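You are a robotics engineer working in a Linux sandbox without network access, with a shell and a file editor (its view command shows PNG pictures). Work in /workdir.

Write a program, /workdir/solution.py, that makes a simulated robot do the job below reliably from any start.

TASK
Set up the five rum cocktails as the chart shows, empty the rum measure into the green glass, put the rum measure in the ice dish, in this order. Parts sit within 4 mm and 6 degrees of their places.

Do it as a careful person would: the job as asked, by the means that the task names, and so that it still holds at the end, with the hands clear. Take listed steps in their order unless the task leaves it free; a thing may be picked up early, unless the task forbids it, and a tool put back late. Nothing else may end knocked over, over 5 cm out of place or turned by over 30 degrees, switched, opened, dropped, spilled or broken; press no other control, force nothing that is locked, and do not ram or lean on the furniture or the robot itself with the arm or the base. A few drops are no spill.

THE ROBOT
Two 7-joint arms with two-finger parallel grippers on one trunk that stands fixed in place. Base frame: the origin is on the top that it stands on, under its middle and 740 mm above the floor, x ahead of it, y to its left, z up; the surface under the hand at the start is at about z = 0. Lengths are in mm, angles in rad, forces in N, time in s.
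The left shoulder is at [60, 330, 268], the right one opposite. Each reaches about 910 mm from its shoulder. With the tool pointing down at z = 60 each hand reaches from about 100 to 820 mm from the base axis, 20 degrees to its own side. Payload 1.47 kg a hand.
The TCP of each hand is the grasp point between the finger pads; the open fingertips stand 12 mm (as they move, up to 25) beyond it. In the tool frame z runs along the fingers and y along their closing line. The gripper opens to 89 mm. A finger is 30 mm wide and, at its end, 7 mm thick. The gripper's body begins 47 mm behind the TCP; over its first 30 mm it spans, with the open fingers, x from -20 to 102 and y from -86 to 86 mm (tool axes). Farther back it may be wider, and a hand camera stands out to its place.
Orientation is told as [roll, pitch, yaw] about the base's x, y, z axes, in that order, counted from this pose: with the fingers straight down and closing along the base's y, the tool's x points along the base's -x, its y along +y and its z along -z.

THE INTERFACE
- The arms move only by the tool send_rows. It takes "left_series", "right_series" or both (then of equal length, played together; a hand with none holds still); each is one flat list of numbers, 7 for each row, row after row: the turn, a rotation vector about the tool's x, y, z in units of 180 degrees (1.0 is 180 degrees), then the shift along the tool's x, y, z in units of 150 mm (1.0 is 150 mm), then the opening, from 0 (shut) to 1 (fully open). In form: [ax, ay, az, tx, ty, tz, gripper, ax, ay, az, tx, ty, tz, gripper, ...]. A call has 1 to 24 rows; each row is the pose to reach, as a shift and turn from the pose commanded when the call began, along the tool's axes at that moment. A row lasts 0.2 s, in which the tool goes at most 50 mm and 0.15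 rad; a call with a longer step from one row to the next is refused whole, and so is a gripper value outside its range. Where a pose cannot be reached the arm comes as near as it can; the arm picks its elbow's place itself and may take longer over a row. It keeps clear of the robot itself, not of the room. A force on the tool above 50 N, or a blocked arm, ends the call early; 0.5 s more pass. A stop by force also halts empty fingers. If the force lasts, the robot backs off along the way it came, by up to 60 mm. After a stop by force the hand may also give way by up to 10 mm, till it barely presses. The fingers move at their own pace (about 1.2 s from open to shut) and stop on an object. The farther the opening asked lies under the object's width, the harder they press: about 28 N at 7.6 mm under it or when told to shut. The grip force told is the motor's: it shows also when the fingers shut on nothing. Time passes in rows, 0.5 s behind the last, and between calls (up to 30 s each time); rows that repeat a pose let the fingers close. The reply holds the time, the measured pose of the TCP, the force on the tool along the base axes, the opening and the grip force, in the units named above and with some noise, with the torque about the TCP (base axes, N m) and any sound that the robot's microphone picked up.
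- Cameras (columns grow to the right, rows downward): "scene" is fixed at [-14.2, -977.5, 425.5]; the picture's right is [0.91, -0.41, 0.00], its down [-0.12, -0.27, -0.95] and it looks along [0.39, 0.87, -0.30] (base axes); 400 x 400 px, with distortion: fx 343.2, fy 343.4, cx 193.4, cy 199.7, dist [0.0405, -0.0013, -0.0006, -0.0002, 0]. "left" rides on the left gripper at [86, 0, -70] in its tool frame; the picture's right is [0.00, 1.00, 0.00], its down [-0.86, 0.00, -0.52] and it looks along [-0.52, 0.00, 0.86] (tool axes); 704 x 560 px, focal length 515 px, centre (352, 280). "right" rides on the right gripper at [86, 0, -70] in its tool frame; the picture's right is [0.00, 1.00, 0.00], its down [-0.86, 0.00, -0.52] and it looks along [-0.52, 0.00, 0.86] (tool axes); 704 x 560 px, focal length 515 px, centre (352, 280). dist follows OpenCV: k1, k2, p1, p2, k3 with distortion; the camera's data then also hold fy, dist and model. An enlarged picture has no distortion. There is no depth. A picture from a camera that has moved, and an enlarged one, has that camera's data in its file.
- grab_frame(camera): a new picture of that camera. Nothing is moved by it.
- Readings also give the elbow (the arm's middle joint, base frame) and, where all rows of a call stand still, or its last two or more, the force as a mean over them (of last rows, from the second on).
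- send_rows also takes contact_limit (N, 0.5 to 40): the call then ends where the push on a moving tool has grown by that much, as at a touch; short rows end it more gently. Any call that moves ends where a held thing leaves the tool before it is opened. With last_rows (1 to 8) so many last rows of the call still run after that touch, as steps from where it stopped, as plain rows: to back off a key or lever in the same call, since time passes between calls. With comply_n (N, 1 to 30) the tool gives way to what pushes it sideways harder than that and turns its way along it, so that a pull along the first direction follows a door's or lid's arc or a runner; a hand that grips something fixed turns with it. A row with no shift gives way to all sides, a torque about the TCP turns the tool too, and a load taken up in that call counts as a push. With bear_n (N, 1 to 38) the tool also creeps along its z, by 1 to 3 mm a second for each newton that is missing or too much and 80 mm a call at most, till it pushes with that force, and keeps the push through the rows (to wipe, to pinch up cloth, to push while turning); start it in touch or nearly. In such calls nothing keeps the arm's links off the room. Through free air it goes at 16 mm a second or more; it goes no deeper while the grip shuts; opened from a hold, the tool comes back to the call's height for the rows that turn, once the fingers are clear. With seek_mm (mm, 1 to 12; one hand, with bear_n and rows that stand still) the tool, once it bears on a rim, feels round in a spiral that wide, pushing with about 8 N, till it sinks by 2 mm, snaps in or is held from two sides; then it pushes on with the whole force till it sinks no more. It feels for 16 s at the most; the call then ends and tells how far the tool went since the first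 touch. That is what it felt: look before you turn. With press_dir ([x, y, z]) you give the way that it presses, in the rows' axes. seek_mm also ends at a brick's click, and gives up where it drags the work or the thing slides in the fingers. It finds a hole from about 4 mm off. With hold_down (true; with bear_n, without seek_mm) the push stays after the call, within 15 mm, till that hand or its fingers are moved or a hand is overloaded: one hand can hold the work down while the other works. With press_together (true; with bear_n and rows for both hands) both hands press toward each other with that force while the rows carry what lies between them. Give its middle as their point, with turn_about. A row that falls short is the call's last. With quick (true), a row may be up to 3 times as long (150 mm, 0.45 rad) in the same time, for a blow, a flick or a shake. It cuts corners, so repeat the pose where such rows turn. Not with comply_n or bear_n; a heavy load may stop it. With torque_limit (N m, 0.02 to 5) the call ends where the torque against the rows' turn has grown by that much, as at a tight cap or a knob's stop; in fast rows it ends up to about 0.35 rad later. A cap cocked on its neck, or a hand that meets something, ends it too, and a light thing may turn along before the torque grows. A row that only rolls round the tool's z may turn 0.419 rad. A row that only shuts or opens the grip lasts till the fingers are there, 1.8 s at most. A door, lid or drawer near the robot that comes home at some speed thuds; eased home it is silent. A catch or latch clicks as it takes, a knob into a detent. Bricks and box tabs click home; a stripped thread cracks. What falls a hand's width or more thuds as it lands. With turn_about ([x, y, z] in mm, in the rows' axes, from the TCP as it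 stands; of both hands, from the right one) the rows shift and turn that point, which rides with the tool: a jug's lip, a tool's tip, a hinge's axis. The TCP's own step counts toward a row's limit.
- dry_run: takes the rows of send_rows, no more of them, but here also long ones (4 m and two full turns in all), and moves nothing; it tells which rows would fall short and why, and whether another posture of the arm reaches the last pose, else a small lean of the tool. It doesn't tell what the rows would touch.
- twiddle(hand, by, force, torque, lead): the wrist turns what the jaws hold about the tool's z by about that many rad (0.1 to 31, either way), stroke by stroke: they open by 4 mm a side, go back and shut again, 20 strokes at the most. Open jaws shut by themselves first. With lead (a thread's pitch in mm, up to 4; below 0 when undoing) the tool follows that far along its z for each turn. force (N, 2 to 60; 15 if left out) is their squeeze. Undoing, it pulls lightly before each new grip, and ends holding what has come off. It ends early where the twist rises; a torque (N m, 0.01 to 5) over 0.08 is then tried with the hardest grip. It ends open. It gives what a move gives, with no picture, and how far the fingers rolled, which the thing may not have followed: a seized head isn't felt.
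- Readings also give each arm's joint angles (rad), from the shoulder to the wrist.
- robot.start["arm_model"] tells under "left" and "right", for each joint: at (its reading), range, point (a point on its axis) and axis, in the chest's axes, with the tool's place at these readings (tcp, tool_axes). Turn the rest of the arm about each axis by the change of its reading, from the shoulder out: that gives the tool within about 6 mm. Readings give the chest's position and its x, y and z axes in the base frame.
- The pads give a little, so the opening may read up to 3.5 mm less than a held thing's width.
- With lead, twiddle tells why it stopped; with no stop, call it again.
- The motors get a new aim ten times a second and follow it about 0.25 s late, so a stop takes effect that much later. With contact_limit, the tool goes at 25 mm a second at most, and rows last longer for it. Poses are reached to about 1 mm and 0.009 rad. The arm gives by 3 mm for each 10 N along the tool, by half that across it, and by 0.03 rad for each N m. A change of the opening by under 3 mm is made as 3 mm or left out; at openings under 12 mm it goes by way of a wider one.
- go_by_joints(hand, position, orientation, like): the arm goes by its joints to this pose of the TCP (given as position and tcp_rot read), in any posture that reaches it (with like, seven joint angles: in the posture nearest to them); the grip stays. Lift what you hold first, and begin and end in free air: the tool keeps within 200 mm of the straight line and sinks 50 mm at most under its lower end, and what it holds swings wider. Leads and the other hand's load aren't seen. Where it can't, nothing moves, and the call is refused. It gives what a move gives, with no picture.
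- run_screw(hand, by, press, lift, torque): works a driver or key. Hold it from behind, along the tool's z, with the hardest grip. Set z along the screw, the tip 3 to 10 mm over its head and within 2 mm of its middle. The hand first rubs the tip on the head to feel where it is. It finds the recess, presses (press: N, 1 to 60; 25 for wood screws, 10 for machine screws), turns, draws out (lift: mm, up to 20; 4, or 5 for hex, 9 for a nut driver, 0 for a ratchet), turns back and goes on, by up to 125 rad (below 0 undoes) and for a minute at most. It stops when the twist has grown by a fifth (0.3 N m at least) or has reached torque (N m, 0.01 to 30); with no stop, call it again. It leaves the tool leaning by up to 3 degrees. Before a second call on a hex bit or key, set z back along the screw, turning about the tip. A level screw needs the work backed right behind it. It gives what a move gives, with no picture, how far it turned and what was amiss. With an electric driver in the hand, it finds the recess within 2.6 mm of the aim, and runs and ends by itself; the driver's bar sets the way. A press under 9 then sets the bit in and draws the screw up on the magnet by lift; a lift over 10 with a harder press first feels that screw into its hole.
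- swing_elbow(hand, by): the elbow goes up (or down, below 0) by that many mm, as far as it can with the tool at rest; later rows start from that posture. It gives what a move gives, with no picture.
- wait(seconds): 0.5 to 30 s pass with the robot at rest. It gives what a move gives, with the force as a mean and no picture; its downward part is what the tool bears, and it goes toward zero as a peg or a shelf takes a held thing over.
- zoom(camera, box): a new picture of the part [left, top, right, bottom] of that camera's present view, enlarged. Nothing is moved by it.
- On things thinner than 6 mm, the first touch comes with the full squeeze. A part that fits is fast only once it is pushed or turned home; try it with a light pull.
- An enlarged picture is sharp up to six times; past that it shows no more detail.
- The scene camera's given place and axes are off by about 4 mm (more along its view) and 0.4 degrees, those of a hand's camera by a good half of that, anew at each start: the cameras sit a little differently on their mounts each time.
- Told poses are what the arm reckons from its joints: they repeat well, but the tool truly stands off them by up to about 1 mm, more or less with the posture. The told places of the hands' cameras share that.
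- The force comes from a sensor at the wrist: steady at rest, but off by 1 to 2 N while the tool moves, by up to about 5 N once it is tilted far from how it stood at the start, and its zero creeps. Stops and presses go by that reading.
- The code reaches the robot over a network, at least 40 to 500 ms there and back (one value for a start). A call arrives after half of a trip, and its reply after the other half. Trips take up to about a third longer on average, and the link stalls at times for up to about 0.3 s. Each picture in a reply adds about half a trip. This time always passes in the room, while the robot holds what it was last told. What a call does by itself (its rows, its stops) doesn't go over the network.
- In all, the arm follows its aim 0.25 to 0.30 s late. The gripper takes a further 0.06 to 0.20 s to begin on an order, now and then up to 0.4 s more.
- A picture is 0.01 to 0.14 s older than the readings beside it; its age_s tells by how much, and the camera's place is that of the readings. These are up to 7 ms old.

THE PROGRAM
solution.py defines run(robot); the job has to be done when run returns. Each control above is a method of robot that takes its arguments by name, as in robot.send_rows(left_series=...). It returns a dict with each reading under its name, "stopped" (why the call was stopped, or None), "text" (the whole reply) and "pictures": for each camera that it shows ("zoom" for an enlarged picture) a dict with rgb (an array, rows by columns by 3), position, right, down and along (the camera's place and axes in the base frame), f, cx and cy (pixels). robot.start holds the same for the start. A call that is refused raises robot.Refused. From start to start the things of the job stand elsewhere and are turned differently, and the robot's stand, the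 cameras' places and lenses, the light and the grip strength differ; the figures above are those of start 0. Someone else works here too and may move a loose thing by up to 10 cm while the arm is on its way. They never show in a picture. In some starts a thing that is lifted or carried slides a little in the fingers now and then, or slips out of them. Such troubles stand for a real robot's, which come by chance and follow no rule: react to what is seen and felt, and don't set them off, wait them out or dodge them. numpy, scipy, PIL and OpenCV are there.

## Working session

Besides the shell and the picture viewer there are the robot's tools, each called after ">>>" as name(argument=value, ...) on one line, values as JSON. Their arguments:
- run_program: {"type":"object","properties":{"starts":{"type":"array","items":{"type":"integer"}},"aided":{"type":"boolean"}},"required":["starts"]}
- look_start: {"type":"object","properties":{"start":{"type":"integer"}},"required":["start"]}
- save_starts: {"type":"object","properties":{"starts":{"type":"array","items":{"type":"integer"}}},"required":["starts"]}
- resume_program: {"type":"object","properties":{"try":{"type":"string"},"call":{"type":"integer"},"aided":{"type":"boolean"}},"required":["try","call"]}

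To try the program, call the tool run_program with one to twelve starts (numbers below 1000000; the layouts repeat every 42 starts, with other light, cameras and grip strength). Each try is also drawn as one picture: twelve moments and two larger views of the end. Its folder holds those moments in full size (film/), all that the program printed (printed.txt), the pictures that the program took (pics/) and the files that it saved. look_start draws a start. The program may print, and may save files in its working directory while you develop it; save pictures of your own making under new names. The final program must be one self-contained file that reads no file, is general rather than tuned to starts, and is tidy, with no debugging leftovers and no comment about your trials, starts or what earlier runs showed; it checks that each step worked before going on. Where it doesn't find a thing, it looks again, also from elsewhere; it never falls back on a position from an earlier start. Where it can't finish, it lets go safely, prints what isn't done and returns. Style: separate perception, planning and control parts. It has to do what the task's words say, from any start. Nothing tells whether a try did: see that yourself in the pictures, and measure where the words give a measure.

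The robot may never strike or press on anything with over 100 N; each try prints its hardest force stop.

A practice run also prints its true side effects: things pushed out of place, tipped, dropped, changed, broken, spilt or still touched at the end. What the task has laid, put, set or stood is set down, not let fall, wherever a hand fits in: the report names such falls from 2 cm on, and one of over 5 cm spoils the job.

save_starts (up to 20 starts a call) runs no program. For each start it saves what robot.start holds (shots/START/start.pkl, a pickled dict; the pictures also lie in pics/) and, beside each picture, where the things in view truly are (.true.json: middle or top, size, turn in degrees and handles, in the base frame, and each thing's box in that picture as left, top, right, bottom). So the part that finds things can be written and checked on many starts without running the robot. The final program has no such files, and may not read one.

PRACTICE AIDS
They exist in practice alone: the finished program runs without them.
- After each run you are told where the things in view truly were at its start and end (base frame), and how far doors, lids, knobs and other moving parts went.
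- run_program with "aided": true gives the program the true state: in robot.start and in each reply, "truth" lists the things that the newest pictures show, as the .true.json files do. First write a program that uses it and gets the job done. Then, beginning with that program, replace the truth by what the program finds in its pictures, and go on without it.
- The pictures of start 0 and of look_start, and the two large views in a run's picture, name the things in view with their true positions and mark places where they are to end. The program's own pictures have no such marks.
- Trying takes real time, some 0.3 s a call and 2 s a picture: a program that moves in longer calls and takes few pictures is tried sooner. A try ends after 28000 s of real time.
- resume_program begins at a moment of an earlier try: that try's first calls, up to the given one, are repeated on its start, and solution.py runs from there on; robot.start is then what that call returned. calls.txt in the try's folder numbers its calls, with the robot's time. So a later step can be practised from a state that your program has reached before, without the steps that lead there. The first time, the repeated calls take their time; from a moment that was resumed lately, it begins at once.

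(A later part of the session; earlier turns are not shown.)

```bash
cd /workdir && cat src/3_planning.py
```

```text
# ======================================================================================
# Planning
# ======================================================================================

CARRY_HEIGHT = 190.0  # of the TCP; what hangs from the hand then clears every garnish
CHART_FOOT, CHART_LEAN, CHART_HEIGHT = 500.0, np.radians(20), 265.0
ANY_HEADING = tuple(np.radians(np.arange(0, 360, 15)))
POUR_PATH = (  # the tip in degrees, and how far the lip is inside and above the glass's rim
    (22, 11, 42), (32, 12, 30), (45, 13, 20),
    (60, 14, 16), (75, 15, 14), (90, 17, 14), (105, 20, 14),
)


class Arm:
    """The kinematics of one arm, for judging poses before the robot is asked about them."""

    def __init__(self, model, chest):
        self.rest = np.array(model["at"])
        self.low, self.high = np.array(model["range"]).T
        self.low[[3, 5]] = 0.72, 0.3  # the elbow is not to stretch, nor the wrist to flip over
        self.points = np.array(model["point"]) + chest
        self.axes = np.array(model["axis"])
        self.tcp = np.array(model["tcp"]) + chest
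        self.tool = np.array(model["tool_axes"]).T
        self.shoulder = self.points[0]
        self.swing_sense, self.roll_sense = np.sign(self.axes[[0, 6], 2])

    def azimuth(self, place):
        return np.arctan2(place[1] - self.shoulder[1], place[0] - self.shoulder[0])

    def twist(self, pose):
        """The heading against the arm's own direction: 0 in the middle of the wrist's range."""
        return wrap(pose.heading - self.azimuth(pose.place) - np.pi)

    def forward(self, joints):
        """Joint points, joint axes, TCP and tool axes for many postures at once."""
        turn, shift = np.tile(np.eye(3), (len(joints), 1, 1)), np.zeros((len(joints), 3))
        points, axes = [], []
        for point, axis, angles in zip(self.points, self.axes, (joints - self.rest).T):
            points.append(turn @ point + shift)
            axes.append(turn @ axis)
            turn = turn @ Rotation.from_rotvec(angles[:, None] * axis).as_matrix()
            shift = points[-1] - turn @ point
        return np.stack(points, 1), np.stack(axes, 1), turn @ self.tcp + shift, turn @ self.tool

    def postures(self, poses):
        """Elbow-up postures for the poses, and how much room (rad) each leaves to the limits."""
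        places, tools = np.array([p.place for p in poses]), np.array([p.axes for p in poses])
        joints = np.tile([0.0, -0.2, 0.0, 1.9, 0.0, 1.4, 0.0], (len(poses), 1))
        joints[:, 0] = [self.swing_sense * self.azimuth(place) for place in places]
        joints[:, 6] = [self.roll_sense * self.twist(pose) for pose in poses]
        for step in range(36):
            points, axes, tcp, tool = self.forward(joints)
            turn = Rotation.from_matrix(tools @ tool.transpose(0, 2, 1)).as_rotvec()
            error = np.hstack([(places - tcp) / 300, turn])[..., None]
            jacobian = np.concatenate([np.cross(axes, tcp[:, None] - points) / 300, axes], 2)
            inverse = jacobian @ np.linalg.inv(
                jacobian.transpose(0, 2, 1) @ jacobian + 1e-3 * np.eye(6))
            pull = (joints * [0, 0, -0.4, 0, -0.1, 0, 0])[..., None] * (step < 28)
            change = (inverse @ (error - jacobian.transpose(0, 2, 1) @ pull) + pull)[..., 0]
            joints += change / np.maximum(1, np.abs(change).max(1, keepdims=True) / 0.3)
        slack = np.minimum(joints - self.low, self.high - joints).min(1)
        return joints, np.where(np.abs(error).max((1, 2)) < 0.01, slack, -1.0)

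    def link_spheres(self, joints):
        """Spheres (x, y, z, radius) along the forearm and the wrist."""
        points = self.forward(joints)[0]
        elbow, wrist, flange = points[:, 3], points[:, 5], points[:, 6]
        middles = [wrist + (elbow - wrist) * share for share in (0, 0.2, 0.4, 0.7)]
        middles = np.stack(middles + [(wrist + flange) / 2], 1)
        return np.concatenate([middles, np.full(middles.shape[:2] + (1,), 55.0)], 2)


def hand_spheres(opening):
    """Spheres (x, y, z, radius) in the tool's axes that fill the hand at this opening."""
    tip, half = tip_reach(opening), opening / 2
    spheres = [(90, 0, -81, 19), (58, 0, -106, 9), (0, 0, -180, 42), (0, 0, -225, 48)]
    for side in (-1, 1):
        spheres += [(x, side * (half + 3.5), tip - 3.5, 3.5) for x in (-12, 0, 12)]
        spheres += [(x, side * (half + 6.5), tip - back, 6.5)
                    for x in (-9, 9) for back in (16, 27, 38)]
        spheres += [(0, side * (half + 12), tip - 48, 11), (0, side * (half + 26), tip - 60, 9),
                    (0, side * (half * 0.8 + 43), tip - 76, 10)]
        spheres += [(0, side * 27, -70, 27), (0, side * 20, -102, 33), (0, side * 14, -132, 37)]
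    return np.array(spheres, float)


def spheres_at(poses, spheres):
    middles = np.array([spheres[:, :3] @ pose.axes.T + pose.place for pose in poses])
    return np.concatenate([middles, np.broadcast_to(spheres[:, 3:], (*middles.shape[:2], 1))], 2)


def block_gap(blocks, spheres):
    """The least distance to upright blocks for each set of spheres (sets, spheres, 4).

    A block is x, y, yaw, half length, half width, corner radius and the height of its top.
    """
    x, y, yaw, half_x, half_y, corner, top = np.reshape(blocks, (-1, 7)).T
    dx, dy, z = spheres[..., :1] - x, spheres[..., 1:2] - y, spheres[..., 2:3]
    out_x = np.abs(dx * np.cos(yaw) + dy * np.sin(yaw)) - half_x
    out_y = np.abs(dy * np.cos(yaw) - dx * np.sin(yaw)) - half_y
    aside = np.hypot(np.maximum(out_x, 0), np.maximum(out_y, 0)) - corner
    gaps = np.where((aside > 0) & (z > top), np.hypot(aside, z - top), np.maximum(aside, z - top))
    return (gaps - spheres[..., 3:]).min((1, 2), initial=1000.0)


def trunk_gap(arm, spheres, own_radius):
    """The gap to the middle post and the arms' columns, with the margins that the robot keeps."""
    x, y, _ = arm.shoulder
    return block_gap([(x, y, 0, 0, 0, own_radius, 330), (x, -y, 0, 0, 0, 97, 350),
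                      (0, 0, 0, 0, 0, 60, 110), (-20, 0, 0, 0, 0, own_radius - 35, 800)], spheres)


class Room:
    """What must not be touched: the things on the counter, the counter and the charts."""

    def __init__(self, world, without=()):
        self.blocks = [(*thing.foot[:2], thing.yaw, *thing.outline) for thing in world.things
                       if thing not in without]
        # The charts lean back from behind everything that stands on the counter.
        self.chart_foot = max([CHART_FOOT] + [thing.foot[0] + 35 for thing in world.things])

    def gap(self, spheres):
        x, z, radius = spheres[..., 0], spheres[..., 2], spheres[..., 3]
        chart = (self.chart_foot - x) * np.cos(CHART_LEAN) + z * np.sin(CHART_LEAN)
        fixed = np.minimum(np.maximum(chart, z - CHART_HEIGHT), z + 10) - radius
        return np.minimum(block_gap(self.blocks, spheres), fixed.min(1))


@dataclass
class Way:
    """One way to do a stage of a step: the poses that it passes, and how good it is."""

    poses: list
    merit: float = 0.0


def rank(arm, room, candidates, opening, load=None):
    """The candidates (lists of poses of one length) that are in reach and clear, best first."""
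    poses = [pose for candidate in candidates for pose in candidate]
    if not poses:
        return []
    joints, slack = arm.postures(poses)
    hand, links = spheres_at(poses, hand_spheres(opening)), arm.link_spheres(joints)
    gap = np.minimum(room.gap(hand), room.gap(links) / 2)
    if load is not None:
        gap = np.minimum(gap, room.gap(spheres_at(poses, load)))
    trunk = np.minimum(trunk_gap(arm, hand, 85), trunk_gap(arm, links, 45))
    twist = np.abs([arm.twist(pose) for pose in poses])
    bend = np.abs(joints[:, [2, 4]]).sum(1)
    gap, slack, trunk = (np.reshape(v, (len(candidates), -1)).min(1) for v in (gap, slack, trunk))
    twist, bend = (np.reshape(v, (len(candidates), -1)).max(1) for v in (twist, bend))
    merit = (np.minimum(gap / 10, 1) + np.minimum(slack, 0.5) + np.minimum(trunk / 25, 1)
             - 0.05 * twist - 0.1 * bend)
    good = (gap >= 2) & (slack > -0.03) & (trunk > -15) & (twist < 3.0)
    return sorted((Way(candidates[k], merit[k]) for k in np.flatnonzero(good)),
                  key=lambda way: -way.merit)


@dataclass(frozen=True)
class Hold:
    """How a kind of thing is held."""

    width: float  # of the thing between the fingers
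    opening: float  # on the way to it
    squeezes: tuple  # the openings to ask for, the gentlest first
    height: float  # of the grip over the thing's foot
    by_tips: bool  # the height is that of the fingertips, else that of the TCP
    turns: tuple  # the headings that suit the thing, against its own yaw
    tilts: tuple  # the tilts that may be used, the best first
    lead: float = 0.0  # how far the grip moves to the fingers' lower corner for each rad of tilt

    def foot(self, tilt):
        """Where the thing's foot is in the tool's axes."""
        grip = [-self.lead * tilt, 0, tip_reach(self.width)]
        return np.multiply(grip, self.by_tips) - aimed(0, tilt).axes[2] * self.height


def hold_for(kind):
    leans = (0.0, 0.25, -0.25, 0.45, -0.45, 0.65, -0.65)
    if kind in FRUIT_SIZES:  # barely squeezed: fruit is soft
        height = FRUIT_SIZES[kind][1] - 14
        return Hold(FRUIT_THICKNESS, 18.0, (6.3, 6.15, 6.0), height, True, (0, np.pi), leans)
    if kind == "ice":  # by its top edge: the fingers do not fit into a glass with it
        return Hold(ICE_SIDE, 46.0, (26.0,), ICE_SIDE - 7, True, ANY_HEADING[::6], leans, 12.0)
    if kind == "measure":  # leaning against the way that it will be tipped
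        return Hold(42.0, 66.0, (36.0,), 40.0, False, ANY_HEADING, (0.95, 1.1, 0.8, -0.65, -0.8))
    return Hold(57.0, 76.0, (50.0,), 62.0, False, ANY_HEADING, (0.0, 0.3, 0.6, -0.3, 0.85))


def from_above(pose):
    """The poses on the way straight down to a pose."""
    return [pose.raised_to(max(CARRY_HEIGHT, pose.place[2] + 35)), pose.shifted(35 * UP), pose]


def ways_to(arm, room, hold, tilt, foot, yaw):
    """The ways down to where a thing held so has its foot here and is turned by yaw."""
    poses = [aimed(yaw + turn, tilt).bringing(hold.foot(tilt), foot) for turn in hold.turns]
    return rank(arm, room, [from_above(pose) for pose in poses], hold.opening)


def ways_to_look(arm, room, point, distance, tilt, headings):
    """The ways to hold the camera so that it has a point in the middle of its picture."""
    ahead = CAMERA_PLACE + distance * np.array([-np.sin(CAMERA_SLANT), 0, np.cos(CAMERA_SLANT)])
    poses = [aimed(heading, tilt).bringing(ahead, point) for heading in headings]
    return rank(arm, room, [[pose] for pose in poses if pose.place[2] > CARRY_HEIGHT], FULL_OPENING)


def hovering(pose, opening, top):
    """The pose straight over another one at which all of the hand is just clear of a height."""
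    spheres = spheres_at([pose], hand_spheres(opening))[0]
    return pose.shifted((top + 12 - (spheres[:, 2] - spheres[:, 3]).min()) * UP)


def ice_release(glass, tilt):
    """Where the foot of a held ice block is when the fingers are just over the glass's rim."""
    hold = hold_for("ice")
    corner = (FINGER_WIDTH / 2 - hold.lead * abs(tilt)) * np.sin(abs(tilt))
    return glass.foot + (GLASS_HEIGHT + 1.5 + corner - hold.height) * UP


def fruit_seat(glass, kind, yaw):
    """Where the foot of a piece of fruit is when its slit sits on the glass's rim."""
    return glass.foot + RIM_RADIUS * bearing(yaw) + (GLASS_HEIGHT - FRUIT_SIZES[kind][2]) * UP


def pouring(foot, level, onward, glass):
    """Poses that tip the held measure toward `onward` over a glass, its lip coming down as it tips.

    `foot` is the measure's, in the tool's axes; in the pose `level` it stands upright.
    """
    lip = foot + level.axes.T @ (MEASURE_RADIUS * onward + MEASURE_HEIGHT * UP)
    poses = []
    for tip, inside, above in POUR_PATH:
        turn = Rotation.from_rotvec(np.radians(tip) * np.cross(UP, onward)).as_matrix()
        spot = glass.foot + (inside - RIM_RADIUS) * onward + (GLASS_HEIGHT + above) * UP
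        poses.append(Pose.of(spot, turn @ level.axes).bringing(lip, spot))
    return [poses[0].raised_to(max(CARRY_HEIGHT, poses[0].place[2]))] + poses


def ways_to_pour(arm, room, hold, tilt, glass):
    """The hand swings over from the tilt that it has. Tipping a little askew, it passes
    beside the upright, which helps near a column."""
    foot, level = hold.foot(tilt), aimed(0, tilt).axes
    load = [(*(foot + level.T @ [*(radius - 5) * bearing(angle)[:2], z]), 5)
            for radius, z in ((MEASURE_FOOT_RADIUS, 4), (19, 28), (MEASURE_RADIUS, 52))
            for angle in ANY_HEADING[::3]]
    spheres = np.vstack([hand_spheres(hold.width), load])
    ways = []
    for skew in (0, 0.3, -0.3, 0.55, -0.55):
        candidates = []
        for heading in ANY_HEADING:
            onward = -np.sign(tilt) * bearing(heading + skew)
            poses = pouring(foot, aimed(heading, tilt), onward, glass)
            lift = max(8 - room.gap(spheres_at(poses, spheres)).min(), 0)
            if lift < 16:
                candidates.append([pose.shifted(lift * UP) for pose in poses])
        for way in rank(arm, room, candidates, hold.width, np.array(load)):
            ways.append(Way(way.poses, way.merit - 0.5 * abs(skew)))
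    return sorted(ways, key=lambda way: -way.merit)


@dataclass
class Plan:
    """Which thing to take, with which arm and how, and the ways for each stage from the pick on."""

    arm: Arm
    thing: Thing
    hold: Hold
    tilt: float
    ways: list

    @property
    def merit(self):
        return min(stage[0].merit for stage in self.ways) - abs(abs(self.tilt) - self.hold.tilts[0])


def plans_for(arms, world, things, stages):
    """The plans for taking one of the things that leave all the later stages in reach too.
    A stage maps an arm, a room, a hold and a tilt to ways."""
    hold, plans = hold_for(things[0].kind), []
    for tilt, thing, arm in product(hold.tilts, things, arms):
        room = Room(world, [thing])
        ways = [ways_to(arm, room, hold, tilt, thing.foot, thing.yaw)]
        for stage in stages:
            ways.append(ways[-1] and stage(arm, room, hold, tilt))
        if all(ways):
            plans.append(Plan(arm, thing, hold, tilt, ways))
    return plans


def free_spots(world, near):
    """Places on the counter that are clear of everything, the nearest first."""
    spots = box(np.arange(250, 460, 50), np.arange(-600, 610, 50), (0,))
    spots = [spot for spot in spots if all(thing.gap_to(spot) > 55 for thing in world.things)]
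    return sorted(spots, key=lambda spot: level_distance(spot, near))


def sweep(arm, start, goal, start_twist=None, count=12):
    """Poses between two poses that keep the wrist in its range and the hand off its own column."""
    start_twist = arm.twist(start) if start_twist is None else start_twist
    keep_off = min(290.0, *(level_distance(end.place, arm.shoulder) for end in (start, goal)))
    poses = []
    for share in np.arange(1, count + 1) / count:
        place = start.place + share * (goal.place - start.place)
        short = keep_off - level_distance(place, arm.shoulder)
        place = place + max(short, 0) * bearing(arm.azimuth(place))
        twist = start_twist + share * (arm.twist(goal) - start_twist)
        lean = (start.angles + share * (goal.angles - start.angles))[1:]
        poses.append(Pose(place, arm.azimuth(place) + np.pi + twist, *lean))
    return poses


def routes(arm, room, start, start_twist, goal, opening):
    """Yield the routes from one pose to another that are clear and in reach, each with what
    speaks against it: the direct one, then some that turn the hand in the open."""
    def margins(poses):
        hand = spheres_at(poses, hand_spheres(opening))
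        gap = np.minimum(room.gap(hand), trunk_gap(arm, hand, 85) + 15)
        return gap.min(), arm.postures(poses)[1].min()

    def turning_at(place):
        facing = arm.azimuth(place) + np.pi
        first = replace(start, place=place, heading=facing + np.clip(start_twist, -3, 3))
        second = replace(first, heading=facing + arm.twist(goal))
        return (sweep(arm, start, first, start_twist, 6) + sweep(arm, first, second, count=8)
                + sweep(arm, second, goal, count=6))

    end_gap, end_slack = margins([start, goal])
    enough = min(15.0, end_gap - 1)
    height = max(start.place[2], goal.place[2])
    for rise, share in [(0, None), *product((0, 130, 260), (0.5, 0.0, 1.0))]:
        if share is None:
            route, cost = sweep(arm, start, goal, start_twist), 0.0
        else:
            y = start.place[1] + share * (goal.place[1] - start.place[1])
            route, cost = turning_at(np.array([370.0, y, height + rise])), 0.2 + rise / 600
        gap, slack = margins(route)
        if gap >= min(enough, 0) and slack > min(end_slack, 0) - 0.1:
            yield route, cost + max(enough - gap, 0) / 10


def approaches(arm, room, start, start_twist, ways, opening):
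    """Pairs of one of the best ways and a route to its first pose, the best first."""
    found = []
    for way in ways[:10]:
        options = routes(arm, room, start, start_twist, way.poses[0], opening)
        for route, cost in islice(options, 3):
            found.append((cost - way.merit, way, route))
    return [(way, route) for _, way, route in sorted(found, key=lambda entry: entry[0])]
```

```bash
cd /workdir && cat src/4_control.py
```

```text
# ======================================================================================
# Control
# ======================================================================================

ROWS_PER_CALL = 24
TOUCHED = "as much as was asked"  # in the reply to a call that ended at its contact limit
PARKED_JOINTS = (0.43, -1.13, -0.92, 1.96, -0.88, 1.92, 0.87)  # elbow back and out of the way
GENTLY = dict(step=18.0, turn=0.09)


class Hand:
    """One arm with its gripper and camera. It tracks the pose that it last commanded."""

    def __init__(self, robot, side):
        self.robot, self.side = robot, side
        self.arm = Arm(robot.start["arm_model"][side], np.array(robot.start["chest position"]))
        self.outward = np.sign(self.arm.shoulder[1])
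        self.opening = FULL_OPENING
        self.parked = False
        self.accept(robot.start)
        picture = robot.start["pictures"][side]
        self.told_camera = self.camera = Camera.as_told(picture, self.place, self.axes)
        self.finger_pictures = [picture["rgb"]]

    # ---- readings

    def accept(self, reading):
        """Take the measured pose for the commanded one."""
        self.reading = reading
        self.aim_place, self.aim_axes = self.place, self.axes

    def read(self, name):
        return np.array(self.reading[f"{self.side}_{name}"], float)

    @property
    def place(self):
        return self.read("position")

    @property
    def axes(self):
        return Rotation.from_euler("xyz", self.read("tcp_rot")).as_matrix() @ TOOL_DOWN

    @property
    def pose(self):
        """The commanded pose."""
        return Pose.of(self.aim_place, self.aim_axes)

    @property
    def twist(self):
        """Arm.twist of the present pose, on the side of the range where the wrist really is."""
        roll = self.arm.roll_sense * self.read("joint angles")[6]
        return roll + wrap(self.arm.twist(self.pose) - roll)

    def in_tool(self, point):
        return self.axes.T @ (point - self.place)

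    def in_base(self, tool_point):
        return self.place + self.axes @ tool_point

    def rest(self, seconds=0.5):
        self.reading = self.robot.wait(seconds=seconds)

    def look(self):
        """Take a picture. The first few that show the fingers wide open calibrate the camera."""
        rgb = self.robot.grab_frame(camera=self.side)["pictures"][self.side]["rgb"]
        if self.read("width") > FULL_OPENING - 0.5 and len(self.finger_pictures) < 6:
            self.finger_pictures.append(rgb)
            self.camera = calibrated(self.told_camera, self.finger_pictures) or self.camera
        view = View(rgb, self.camera, self.place, self.axes)
        view.hide_fingers(float(self.read("width")))
        return view

    # ---- moves

    def series(self, poses):
        """The rows for the poses. Their turns run on smoothly past half a turn."""
        rows, last = [], np.zeros(3)
        for pose in poses:
            turn = Rotation.from_matrix(self.aim_axes.T @ pose.axes).as_rotvec() / np.pi
            other = turn - 2 * turn / max(np.linalg.norm(turn), 1e-9)
            last = min((turn, other), key=lambda vector: np.linalg.norm(vector - last))
            shift = self.aim_axes.T @ (pose.place - self.aim_place) / 150
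            rows += [*last, *shift, self.opening / FULL_OPENING]
        return {f"{self.side}_series": [float(value) for value in rows]}

    def can_follow(self, route, then=()):
        """Ask the robot whether a route, thinned out to fit a call, and more poses are in reach."""
        stride = -(-len(route) // (ROWS_PER_CALL - len(then)))
        try:
            reply = self.robot.dry_run(**self.series([*route[::-stride][::-1], *then]))
        except self.robot.Refused:
            return False
        return "fall short" not in reply["text"]

    def send(self, poses, **options):
        """Send one call. Returns whether it was ended by the touch that was asked for."""
        start, goal = self.aim_place, poses[-1]
        self.parked = False
        self.reading = self.robot.send_rows(**self.series(poses), **options)
        why = self.reading["stopped"]
        if not why and np.linalg.norm(self.place - goal.place) < 10:
            self.aim_place, self.aim_axes = goal.place, goal.axes
            return False
        if why and TOUCHED in why:
            line = (goal.place - start) / max(np.linalg.norm(goal.place - start), 1e-6)
            self.aim_place = start + line * (line @ (self.place - start))
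            return True
        self.accept(self.reading)
        raise Trouble(why or f"the {self.side} arm fell short")

    def follow(self, poses, step=40.0, turn=0.13, **options):
        """Pass through the poses, easing in and out, by at most `step` mm and `turn` rad a row."""
        path = np.array([[*pose.place, *pose.angles] for pose in [self.pose, *poses]])
        path[:, 3] = np.unwrap(path[:, 3])
        legs = np.diff(path, axis=0)
        effort = np.max([np.linalg.norm(legs[:, :3], axis=1) / step,
                         np.abs(legs[:, 3:]) @ [1, 0.5, 0.5] / turn,
                         np.linalg.norm(legs[:, 3:], axis=1) / turn], 0)
        clock = np.concatenate([[0], np.cumsum(effort + 1e-9)])
        calls = int(clock[-1] // (ROWS_PER_CALL - 4)) + 1
        span = clock[-1] / calls
        pace = np.array([0.4, *np.ones(int(np.ceil(max(span - 0.8, 0)))), 0.4, 0])
        for call in range(calls):
            moments = span * (call + np.cumsum(pace) / pace.sum())
            rows = np.stack([np.interp(moments, clock, column) for column in path.T], 1)
            if self.send([Pose(row[:3], *row[3:]) for row in rows], **options):
                return True
        return False

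    def shift(self, by, **options):
        return self.follow([self.pose.shifted(by)], **options)

    def rise(self, height=CARRY_HEIGHT, **options):
        if self.aim_place[2] < height - 1:
            self.follow([self.pose.raised_to(height)], **options)

    def lower(self, by, limit, step=4.0):
        """Go down until the push grows by `limit`. Returns whether something was touched."""
        return self.shift(-by * UP, step=step, contact_limit=limit)

    def settle(self, tool_point, target, within):
        """Correct the arm's small following error until a point of the tool is at the target.

        The joints ignore very small steps, so each correction is made with a little hop.
        `within` holds the tolerances along the heading, across it and in height.
        """
        frame = np.array([bearing(self.pose.heading), bearing(self.pose.heading + np.pi / 2), UP])
        for attempt in range(8):
            error = target - self.in_base(tool_point)
            if np.all(np.abs(frame @ error) < np.multiply(within, 1 + 0.1 * attempt)):
                break
            goal = self.pose.shifted(error * (1.0 if np.linalg.norm(error) > 1.2 else 0.7))
            self.send([goal.shifted(3 * UP), goal, goal, goal])

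    def set_opening(self, opening):
        self.opening = opening
        self.send([self.pose])

    def holds(self, width):
        return self.read("finger_force") > 1.0 and abs(self.read("width") - width) < 4.0

    # ---- getting about

    def find_route(self, ways, room):
        """The best of the ways that the robot agrees to, and the route to it."""
        options = approaches(self.arm, room, self.pose, self.twist, ways, self.opening)
        for way, route in options[:16]:
            if self.can_follow(route, way.poses[1:] + [way.poses[-1].shifted(-6 * UP)]):
                return way, route
        return None, None

    def travel(self, ways, room, **speed):
        """Go to the first pose of one of the ways. Returns that way's poses, or None."""
        self.rise(**speed)
        way, route = self.find_route(ways, room)
        if way:
            self.follow(route, **speed)
        return way and way.poses

    def go_by_joints(self, pose, like):
        """Go to a pose with the tool straight down, in a posture like this one."""
        try:
            self.accept(self.robot.go_by_joints(
                hand=self.side, position=[float(value) for value in pose.place],
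                orientation=[0.0, 0.0, float(wrap(pose.heading))], like=[float(v) for v in like]))
        except self.robot.Refused:
            return False
        return not self.reading["stopped"]

    def swing(self, pose, like, room):
        """Swing the empty hand by the joints; that is done high up and away from the charts."""
        self.rise()
        x, y, z = self.aim_place
        if z > 300 and x < 420 and self.go_by_joints(pose, like):
            return True
        for place in np.array([(np.clip(x, 330, 400), y, 330), (370, self.outward * 200, 330),
                               (350, self.outward * 450, 360)]):
            heading = self.arm.azimuth(place) + np.pi + np.clip(self.twist, -2.6, 2.6)
            if self.travel([Way([Pose(place, heading)])], room) and self.go_by_joints(pose, like):
                return True
        return False

    def park(self, room):
        if not self.parked:
            spot = Pose(np.array([160.0, self.outward * 700, 340.0]), -self.outward * 1.8)
            self.parked = self.swing(spot, PARKED_JOINTS, room)
            print("park refused") if not self.parked else 0  #dev

    def get_ready(self, room):
        """Come over the counter, with the elbow up."""
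        if self.parked or abs(self.read("joint angles")[2]) > 0.9:
            place = np.array([350.0, self.outward * 130, 320.0])
            pose = Pose(place, self.arm.azimuth(place) + np.pi)
            self.swing(pose, self.arm.postures([pose])[0][0], room)
            self.parked = False
        self.rise()


class Grasp:
    """A thing in a hand, or about to be."""

    def __init__(self, hand, plan):
        self.hand, self.thing, self.hold, self.tilt = hand, plan.thing, plan.hold, plan.tilt
        self.foot = plan.hold.foot(plan.tilt)  # of the thing, in the tool's axes
        self.ways = list(plan.ways)  # for each stage that is to come

    @property
    def axes(self):
        """The thing's axes in the tool's."""
        return aimed(0, self.tilt).axes.T

    def pose_for(self, foot, yaw=None):
        """The pose near the present one in which the thing stands upright with its foot here."""
        heading = self.hand.pose.heading
        if yaw is not None:
            heading += wrap(yaw - heading, self.hold.turns[1])
        return aimed(heading, self.tilt).bringing(self.foot, foot)

    def height_over(self, point):
        return self.hand.in_base(self.foot)[2] - point[2]

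    def look(self):
        """A view that leaves out the held thing."""
        view = self.hand.look()
        body = self.foot + body_of(self.thing) @ self.axes.T
        view.hide(self.hand.place + body @ self.hand.axes.T)
        return view

    def inspect(self):
        """Look at the held glass or measure, and take note if it has slid in the fingers."""
        view = self.hand.look()
        fit = held_fit(view, self.thing.kind, self.foot, self.axes)
        foot = self.hand.in_tool(fit.origin) * [1, 0, 1]
        tilt = Pose.of(foot, fit.axes.T @ view.tool).tilt
        print("  held", self.axes.T @ (foot - self.foot), round(np.degrees(tilt - self.tilt), 1), f"s{fit.support:.2f}")  #dev
        slid = np.linalg.norm(foot - self.foot) > 2.5 or abs(tilt - self.tilt) > 0.04
        if slid and fit.support > 0.4:
            self.foot, self.tilt = foot, tilt
            print("  SLID")  #dev
        return view, fit

    def close(self):
        """Go down round the thing and grip it. Returns whether it is in the fingers."""
        hand, thing, hold = self.hand, self.thing, self.hold
        if hand.lower(self.height_over(thing.foot), 4):
            return False
        hand.settle(self.foot, thing.foot, (1.0, 0.6, 0.7))
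        for squeeze in hold.squeezes:
            hand.set_opening(squeeze)
            if hand.holds(hold.width):
                self.foot = hand.in_tool(thing.foot) * [1, 0, 1]
                return True
            hand.set_opening(hold.opening)
        return False

    def insert(self, seat, depth, offsets, within, limit):
        """Lower the thing by `depth` till it rests in its seat. Where it lands on an edge
        instead, try again at the next of the offsets."""
        hand = self.hand
        for offset in offsets:
            hand.settle(self.foot, seat + offset + (depth + 3.5) * UP, within)
            above = hand.pose
            touched = hand.lower(self.height_over(seat) + 4.5, limit, limit)
            print("  insert", offset, touched, hand.in_base(self.foot) - seat, hand.read("contact_force"))  #dev
            if touched and self.height_over(seat) < depth / 2:
                return
            hand.follow([above], step=5)
            if not touched:
                break
        raise Trouble(f"the {self.thing.name} does not go into its place")
```

```bash
cd /workdir && cat src/5_job.py src/9_dev.py
```

```text
# ======================================================================================
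# The job
# ======================================================================================

SURVEYS = (  # the spots of the left half over which the camera is held, and its height there
    ([(330, 70), (280, 270), (340, 470), (290, 660)], 520),
    ([(240, 100), (400, 200), (220, 420), (400, 560), (260, 700)], 440),
)
TRIES = 6


class Bartender:
    def __init__(self, robot):
        self.hands = [Hand(robot, "left"), Hand(robot, "right")]
        self.world = World()
        self.grasp = None  # of what is being carried
        self.poured = False

    def make_ready(self, hand):
        """Get the other arm out of the way, and this one over the counter."""
        room = Room(self.world)
        for other in self.hands:
            if other is not hand:
                other.park(room)
        hand.get_ready(room)

    # ---- looking

    def look_at(self, point, distance, tilt=CAMERA_SLANT, headings=ANY_HEADING):
        """A view of a point by the hand on its side, else by the other; none if neither can."""
        room = Room(self.world)
        for hand in sorted(self.hands, key=lambda hand: -hand.outward * point[1]):
            ways = ways_to_look(hand.arm, room, point, distance, tilt, headings)
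            if ways:
                self.make_ready(hand)
                hand.opening = FULL_OPENING
                if hand.travel(ways, room):
                    return [hand.look()]
        return []

    def look_around(self, near):
        """Yield sets of views with the area that they cover: first about a place, if one is
        given, then of the whole counter."""
        if near is not None:
            spot = at_height(near, 0)
            views = self.look_at(spot, 430)
            yield views, (spot, 140.0)
            yield views + self.look_at(spot, 400, 0.2) + self.look_at(spot, 400, 0.9), (spot, 140.0)
        for spots, height in SURVEYS:
            views = []
            for side, (x, y) in product((1, -1), spots):
                spot = np.array([x, side * y, 0.0])
                views += self.look_at(spot, height, headings=[side * np.pi / 2])
            yield views, COUNTER

    def find(self, *names):
        """Make sure that it is known where the things of these names are."""
        world = self.world
        missing = world.lacks(names)
        if not missing:
            return
        was = world.last_seen.get(missing[0]) or world.get(HOLDERS.get(missing[0]))
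        for views, area in self.look_around(was and was.foot):
            if views:
                complete(world, views, area)
            print("found", "; ".join(f"{t.name} {t.foot[0]:.0f} {t.foot[1]:.0f} {np.degrees(t.yaw):.0f}" for t in world.things if not t.served))  #dev
            if not world.lacks(names):
                return
        raise Trouble(f"there is no sign of the {' or the '.join(world.lacks(names))}")

    def correct(self, view, thing):
        """Correct a thing's place by a close view. Returns whether the view shows it there."""
        if thing.kind == "board":
            for served in self.world.load_of(thing):
                view.hide(served.foot + body_of(served) @ upright(served.yaw).T)
        found = in_sight(view, thing) and locate(view, thing)
        if found:
            self.world.move(thing, found)
        return bool(found)

    def confirm(self, view, thing):
        """Like `correct`, but a thing that should show and does not has gone missing."""
        seen = self.correct(view, thing)
        if not seen and in_sight(view, thing):
            self.world.forget(thing)
            raise Trouble(f"the {thing.name} is not where it was")
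        print("  out of sight", thing.name) if not seen else 0  #dev
        return seen

    def check(self, hand, thing):
        """Make sure that a thing stands where it was let go, looking from elsewhere if need be."""
        if not self.correct(hand.look(), thing):
            middle = at_height(thing.foot, thing.outline[3])
            views = (view for tilt in (0.3, 0.0, 0.6) for view in self.look_at(middle, 260, tilt))
            if not any(self.correct(view, thing) for view in views):
                self.world.forget(thing)
                raise Trouble(f"the {thing.name} is not where it was let go")

    # ---- taking, carrying and setting down

    def arrange(self, name, stages):
        """The best plan that the robot agrees to, with its hand made ready."""
        hands = {hand.arm: hand for hand in self.hands}
        plans = plans_for(hands, self.world, self.world.loose(name), stages)
        for plan in sorted(plans, key=lambda plan: 0.1 * hands[plan.arm].parked - plan.merit)[:10]:
            hand, room = hands[plan.arm], Room(self.world, [plan.thing])
            self.make_ready(hand)
            if all(hand.find_route(ways, room)[0] for ways in plan.ways[::-1]):
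                print("plan", hand.side, plan.tilt, round(plan.merit, 2))  #dev
                return Grasp(hand, plan)
        raise Trouble(f"neither hand can do it with the {name} where it is")

    def go_on(self, grasp, **speed):
        """Go to where the next stage begins, and return its poses."""
        poses = grasp.hand.travel(grasp.ways.pop(0), Room(self.world, [grasp.thing]), **speed)
        if not poses:
            raise Trouble(f"the {grasp.hand.side} hand finds no way")
        return poses

    def take(self, name, stages, **speed):
        grasp = self.arrange(name, stages)
        hand, thing, opening = grasp.hand, grasp.thing, grasp.hold.opening
        hand.set_opening(opening)
        self.go_on(grasp)
        for decisive in (self.world.holder(thing) or thing, thing):
            view = hand.look()
            self.confirm(view, decisive)
            if decisive is not thing:
                self.correct(view, thing)
            grip = grasp.pose_for(thing.foot, thing.yaw)
            hand.follow([hovering(grip, opening, thing.outline[3])])
        if not grasp.close():
            self.world.forget(thing)
            raise Trouble(f"the fingers do not get hold of the {name}")
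        self.grasp = grasp
        hand.look()  #dev
        hand.shift(18 * UP, step=6)
        hand.rise(**speed)
        return grasp

    def bring(self, grasp, target, spot):
        """Carry the held thing to a spot over a target, looking at the target on the way down.
        `spot` is a function, as the target's place gets corrected."""
        self.go_on(grasp)
        if grasp.thing.kind in FLOORS:
            grasp.inspect()
        seen = self.confirm(grasp.look(), target)
        grasp.hand.follow([grasp.pose_for(spot())])
        (self.correct if seen else self.confirm)(grasp.look(), target)
        grasp.hand.follow([grasp.pose_for(spot())])

    def let_go(self, grasp, foot, opening, lift):
        """Open the fingers and draw them up and off the thing, which is now at `foot`."""
        grasp.hand.set_opening(opening)
        grasp.thing.foot, self.grasp = foot, None
        grasp.hand.shift(lift * UP, step=12)

    def put_back(self, grasp):
        """Set the held thing down where it was taken, else on a free spot, else where it is."""
        hand, thing = grasp.hand, grasp.thing
        room = Room(self.world, [thing])
        for foot in [thing.foot, *free_spots(self.world, hand.place)[:5]]:
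            ways = ways_to(hand.arm, room, grasp.hold, grasp.tilt, foot, thing.yaw)
            if hand.travel(ways, room, **GENTLY):
                hand.follow([grasp.pose_for(foot + 30 * UP, thing.yaw)], **GENTLY)
                hand.settle(grasp.foot, foot + 25 * UP, (0.5, 0.5, 2))
                break
        hand.lower(hand.in_base(grasp.foot)[2] + 5, 2, 3)
        self.let_go(grasp, hand.in_base(grasp.foot), grasp.hold.opening, 50)

    def recover(self):
        """After a mishap, get the hands empty and up."""
        grasp = self.grasp
        if grasp and grasp.hand.holds(grasp.hold.width):
            self.put_back(grasp)
        elif grasp:
            grasp.thing.foot, self.grasp = at_height(grasp.hand.in_base(grasp.foot), 0), None
            self.world.forget(grasp.thing)
            grasp.hand.rest(1.5)
            grasp.hand.look()  #dev
        for hand in self.hands:
            hand.rise()

    # ---- the steps

    def place_glass(self, colour):
        """Returns the glass, standing in its well."""
        world = self.world
        self.find(*STANDING)
        glass = world.get(f"{colour} glass")
        if not glass.served and level_distance(glass.foot, world.well(colour)) > 3.5:
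            grasp = self.take(glass.name, [lambda *how: ways_to(*how, world.well(colour), 0)])
            self.bring(grasp, world.get("board"), lambda: world.well(colour) + 20 * UP)
            offsets = [np.zeros(3), *ring(1.6, 0, corners=6), *ring(3.2, 0, corners=10)]
            grasp.insert(world.well(colour), BOARD_TOP - WELL_FLOOR, offsets, (0.4, 0.4, 1.5), 3.0)
            self.let_go(grasp, world.well(colour), 70, 55)
            self.check(grasp.hand, glass)
            if level_distance(glass.foot, world.well(colour)) > 3.5:
                raise Trouble(f"the {glass.name} is not in its well")
        glass.served = True
        return glass

    def add_ice(self, colour, turn):
        world, glass = self.world, self.place_glass(colour)
        self.find("ice")
        yaw = world.get("board").yaw + turn
        grasp = self.take("ice", [lambda arm, room, hold, tilt: ways_to(
            arm, Room(world, [glass]), hold, tilt, ice_release(glass, tilt), yaw)])
        hand, release = grasp.hand, lambda: ice_release(glass, grasp.tilt)
        self.bring(grasp, glass, lambda: glass.foot + (GLASS_HEIGHT + 10) * UP)
        hand.settle(grasp.foot, glass.foot + (GLASS_HEIGHT + 6) * UP, (0.8, 0.8, 1.0))
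        if hand.lower(grasp.height_over(release()), 2, 3):
            print("  touched", hand.in_base(grasp.foot) - release())  #dev
            hand.shift(1.0 * UP)
        if grasp.height_over(release()) > 9 or not hand.holds(ICE_SIDE):
            raise Trouble("the ice does not go into the glass")
        self.let_go(grasp, glass.foot + GLASS_FLOOR * UP, 35, 45)
        grasp.thing.served = True
        hand.look()  #dev

    def garnish(self, colour, kind):
        world, glass = self.world, self.place_glass(colour)
        self.find(kind)
        yaw, slit = world.get("board").yaw + FRUIT_BEARING, FRUIT_SIZES[kind][2]
        grasp = self.take(kind, [lambda arm, room, hold, tilt: ways_to(
            arm, Room(world, [glass]), hold, tilt, fruit_seat(glass, kind, yaw), yaw)])
        self.bring(grasp, glass, lambda: fruit_seat(glass, kind, yaw) + (slit + 9) * UP)
        seat, fruit = fruit_seat(glass, kind, yaw), grasp.thing
        offsets = [shift * bearing(yaw) for shift in (0, -1, 1, -2, 2, -3, 3, -4, 4)]
        grasp.insert(seat, slit, offsets, (0.3, 0.8, 1.0), 1.5)
        self.let_go(grasp, seat, grasp.hold.opening, 28)
        fruit.yaw, fruit.served = yaw, True
        self.check(grasp.hand, fruit)

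    def pour(self, grasp, glass):
        hand, poses, was = grasp.hand, self.go_on(grasp, **GENTLY), glass.foot
        self.confirm(grasp.look(), glass)
        poses = [pose.shifted(glass.foot - was) for pose in poses[1:]]
        if not hand.can_follow(poses):
            raise Trouble(f"the {hand.side} hand cannot tip the measure there")
        hand.follow(poses[:1], **GENTLY)
        has_rum(v := hand.look(), held_fit(v, "measure", grasp.foot, grasp.axes))  #dev
        for seconds in (3, 6):
            hand.follow(poses[1:], step=6, turn=0.04)
            hand.rest(seconds)
            hand.follow(poses[-2::-1], step=15, turn=0.1)
            if not has_rum(*grasp.inspect()):
                return
        raise Trouble("there is still rum in the measure")

    def add_rum(self):
        """Empty the measure into the green glass and set it in the middle of the dish."""
        world, glass = self.world, self.place_glass("green")
        dish, measure = world.get("dish"), world.get("measure")

        def floor():
            return dish.point(0, 0, DISH_FLOOR)

        if not self.poured or level_distance(measure.foot, floor()) > 3:
            stages = [] if self.poured else [lambda *how: ways_to_pour(*how, glass)]
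            stages.append(lambda *how: ways_to(*how, floor(), 0))
            grasp = self.take("measure", stages, **GENTLY)
            if not self.poured:
                self.pour(grasp, glass)
                self.poured = True
            self.bring(grasp, dish, lambda: floor() + 26 * UP)
            grasp.insert(floor(), 16, [np.zeros(3)], (0.8, 0.8, 2), 2.5)
            self.let_go(grasp, floor(), grasp.hold.opening, 50)
            self.check(grasp.hand, measure)
            if level_distance(measure.foot, floor()) > 3:
                raise Trouble("the measure is not in the middle of the dish")

    def stand_clear(self):
        for hand in self.hands:
            hand.park(Room(self.world))

    def attempt(self, step, *arguments):
        """Do a step, beginning it anew after a mishap. Returns whether it got done."""
        for _ in range(TRIES):
            try:
                self.recover()
                step(*arguments)
                return True
            except Trouble as trouble:
                print(f"Trouble: {trouble}.")
        return False

    def serve(self):
        steps = [(f"put the {colour} glass on the board", self.place_glass, colour)
                 for colour in COLOURS]
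        steps += [(f"put ice into the {colour} glass", self.add_ice, colour, turn)
                  for colour, _, turn in CHART if turn is not None]
        steps += [(f"put the {kind} on the {colour} glass", self.garnish, colour, kind)
                  for colour, kind, _ in CHART]
        steps += [("pour the rum and put the measure into the dish", self.add_rum)]
        while steps and self.attempt(*steps[0][1:]):
            steps.pop(0)
        self.attempt(self.stand_clear)
        print("Not done: " + "; ".join(step[0] for step in steps) if steps else "All done.")


def run(robot):
    Bartender(robot).serve()


# ---- development logging
import pickle as _pickle, time as _time, traceback as _tb, dataclasses as _dc, copy as _copy
_run = run
_RESUME = None
class _Log:
    def __init__(s, robot):
        s._r=robot; s.start=robot.start; s.Refused=robot.Refused; s.log=[]; s.n=0; s.t0=_time.time(); s.spent={}
    def __getattr__(s,name):
        def call(**kw):
            t=_time.time()
            try: r=getattr(s._r,name)(**kw)
            except s.Refused as x: print('REFUSED',name,str(x)[:150]); raise
            s.n+=1
            s.spent[name]=s.spent.get(name,0)+_time.time()-t
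            e={k:v for k,v in r.items() if k not in('pictures','text')}
            e['call']=name; e['kw']=kw; e['n']=s.n
            e['stack']=[(f.name,f.lineno) for f in _tb.extract_stack() if 'solution' in f.filename][2:-1]
            if name=='dry_run' or r.get('stopped'): e['text']=r['text']
            e['pics']={c:{k:v for k,v in p.items() if k!='rgb'} for c,p in r.get('pictures',{}).items()}
            s.log.append(e)
            if r.get('stopped') and 'as much as was asked' not in r['stopped']: print('STOP',r['stopped'])
            for k in r:
                if 'sound' in k or 'heard' in k or 'micro' in k: print('SOUND',k,r[k])
            if name=='dry_run' and 'short' in r['text']: print('DRY',r['text'][r['text'].find('('):][:70])
            return r
        return call
def _freeze(b):
    return dict(things=[_dc.asdict(t) for t in b.world.things],last={k:_dc.asdict(t) for k,t in b.world.last_seen.items()},poured=b.poured,
        hands=[dict(cam=_dc.asdict(h.camera),told=_dc.asdict(h.told_camera),**{k:getattr(h,k) for k in('opening','parked','aim_place','aim_axes')}) for h in b.hands])
def _thaw(b,res):
    b.world.things=[Thing(**t) for t in res['things']]; b.world.last_seen={k:Thing(**t) for k,t in res['last'].items()}; b.poured=res['poured']
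    for h,d in zip(b.hands,res['hands']):
        h.camera=Camera(**d.pop('cam')); h.told_camera=Camera(**d.pop('told')); h.finger_pictures=[0]*9; h.__dict__.update(d)
def run(robot):
    import builtins,sys
    np.set_printoptions(precision=2,suppress=True)
    L=_Log(robot); out=[]; pr=builtins.print; points=[]; res=_pickle.loads(_RESUME) if _RESUME else None; live=[not res]
    if res:
        L.start={**res['start'],**robot.start}; L.n=res['n']
        L.start['pictures']={k:dict(rgb=0,position=np.zeros(3),right=UP,down=UP,along=UP,f=1,cx=0,cy=0) for k in('left','right')}
    f=Bartender.attempt
    def g(self,step,*a):
        key=(step.__name__,a)
        if not live[0]:
            if key!=res['key']: return True
            live[0]=True; _thaw(self,res)
        points.append(_copy.deepcopy(dict(n=L.n,key=key,**_freeze(self))))
        print('==',key[0],*a[:1])
        return f(self,step,*a)
    Bartender.attempt=g
    builtins.print=lambda *a,**k: out.append(f'[{L.n}] '+' '.join(str(x) for x in a))
    try: _run(L)
    except Exception: out.append('EXC '+' < '.join(f'{f.name}:{f.lineno}' for f in _tb.extract_tb(sys.exc_info()[2])[:1:-1])[:300]+' '+repr(sys.exc_info()[1]))
    finally:
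        builtins.print=pr
        out.append(f'real {_time.time()-L.t0:.0f}s '+str({k:round(v) for k,v in L.spent.items()}))
        open('log.txt','w').write('\n'.join(out)+'\n')
        print('\n'.join(o[:200] for o in [o for o in out[:-2] if 'Trouble' in o or 'STOP' in o][:3]+out[-2:-1]))
        _pickle.dump({'start':{k:v for k,v in L.start.items() if k!='pictures'},'log':L.log,'points':points},open('log.pkl','wb'))
```

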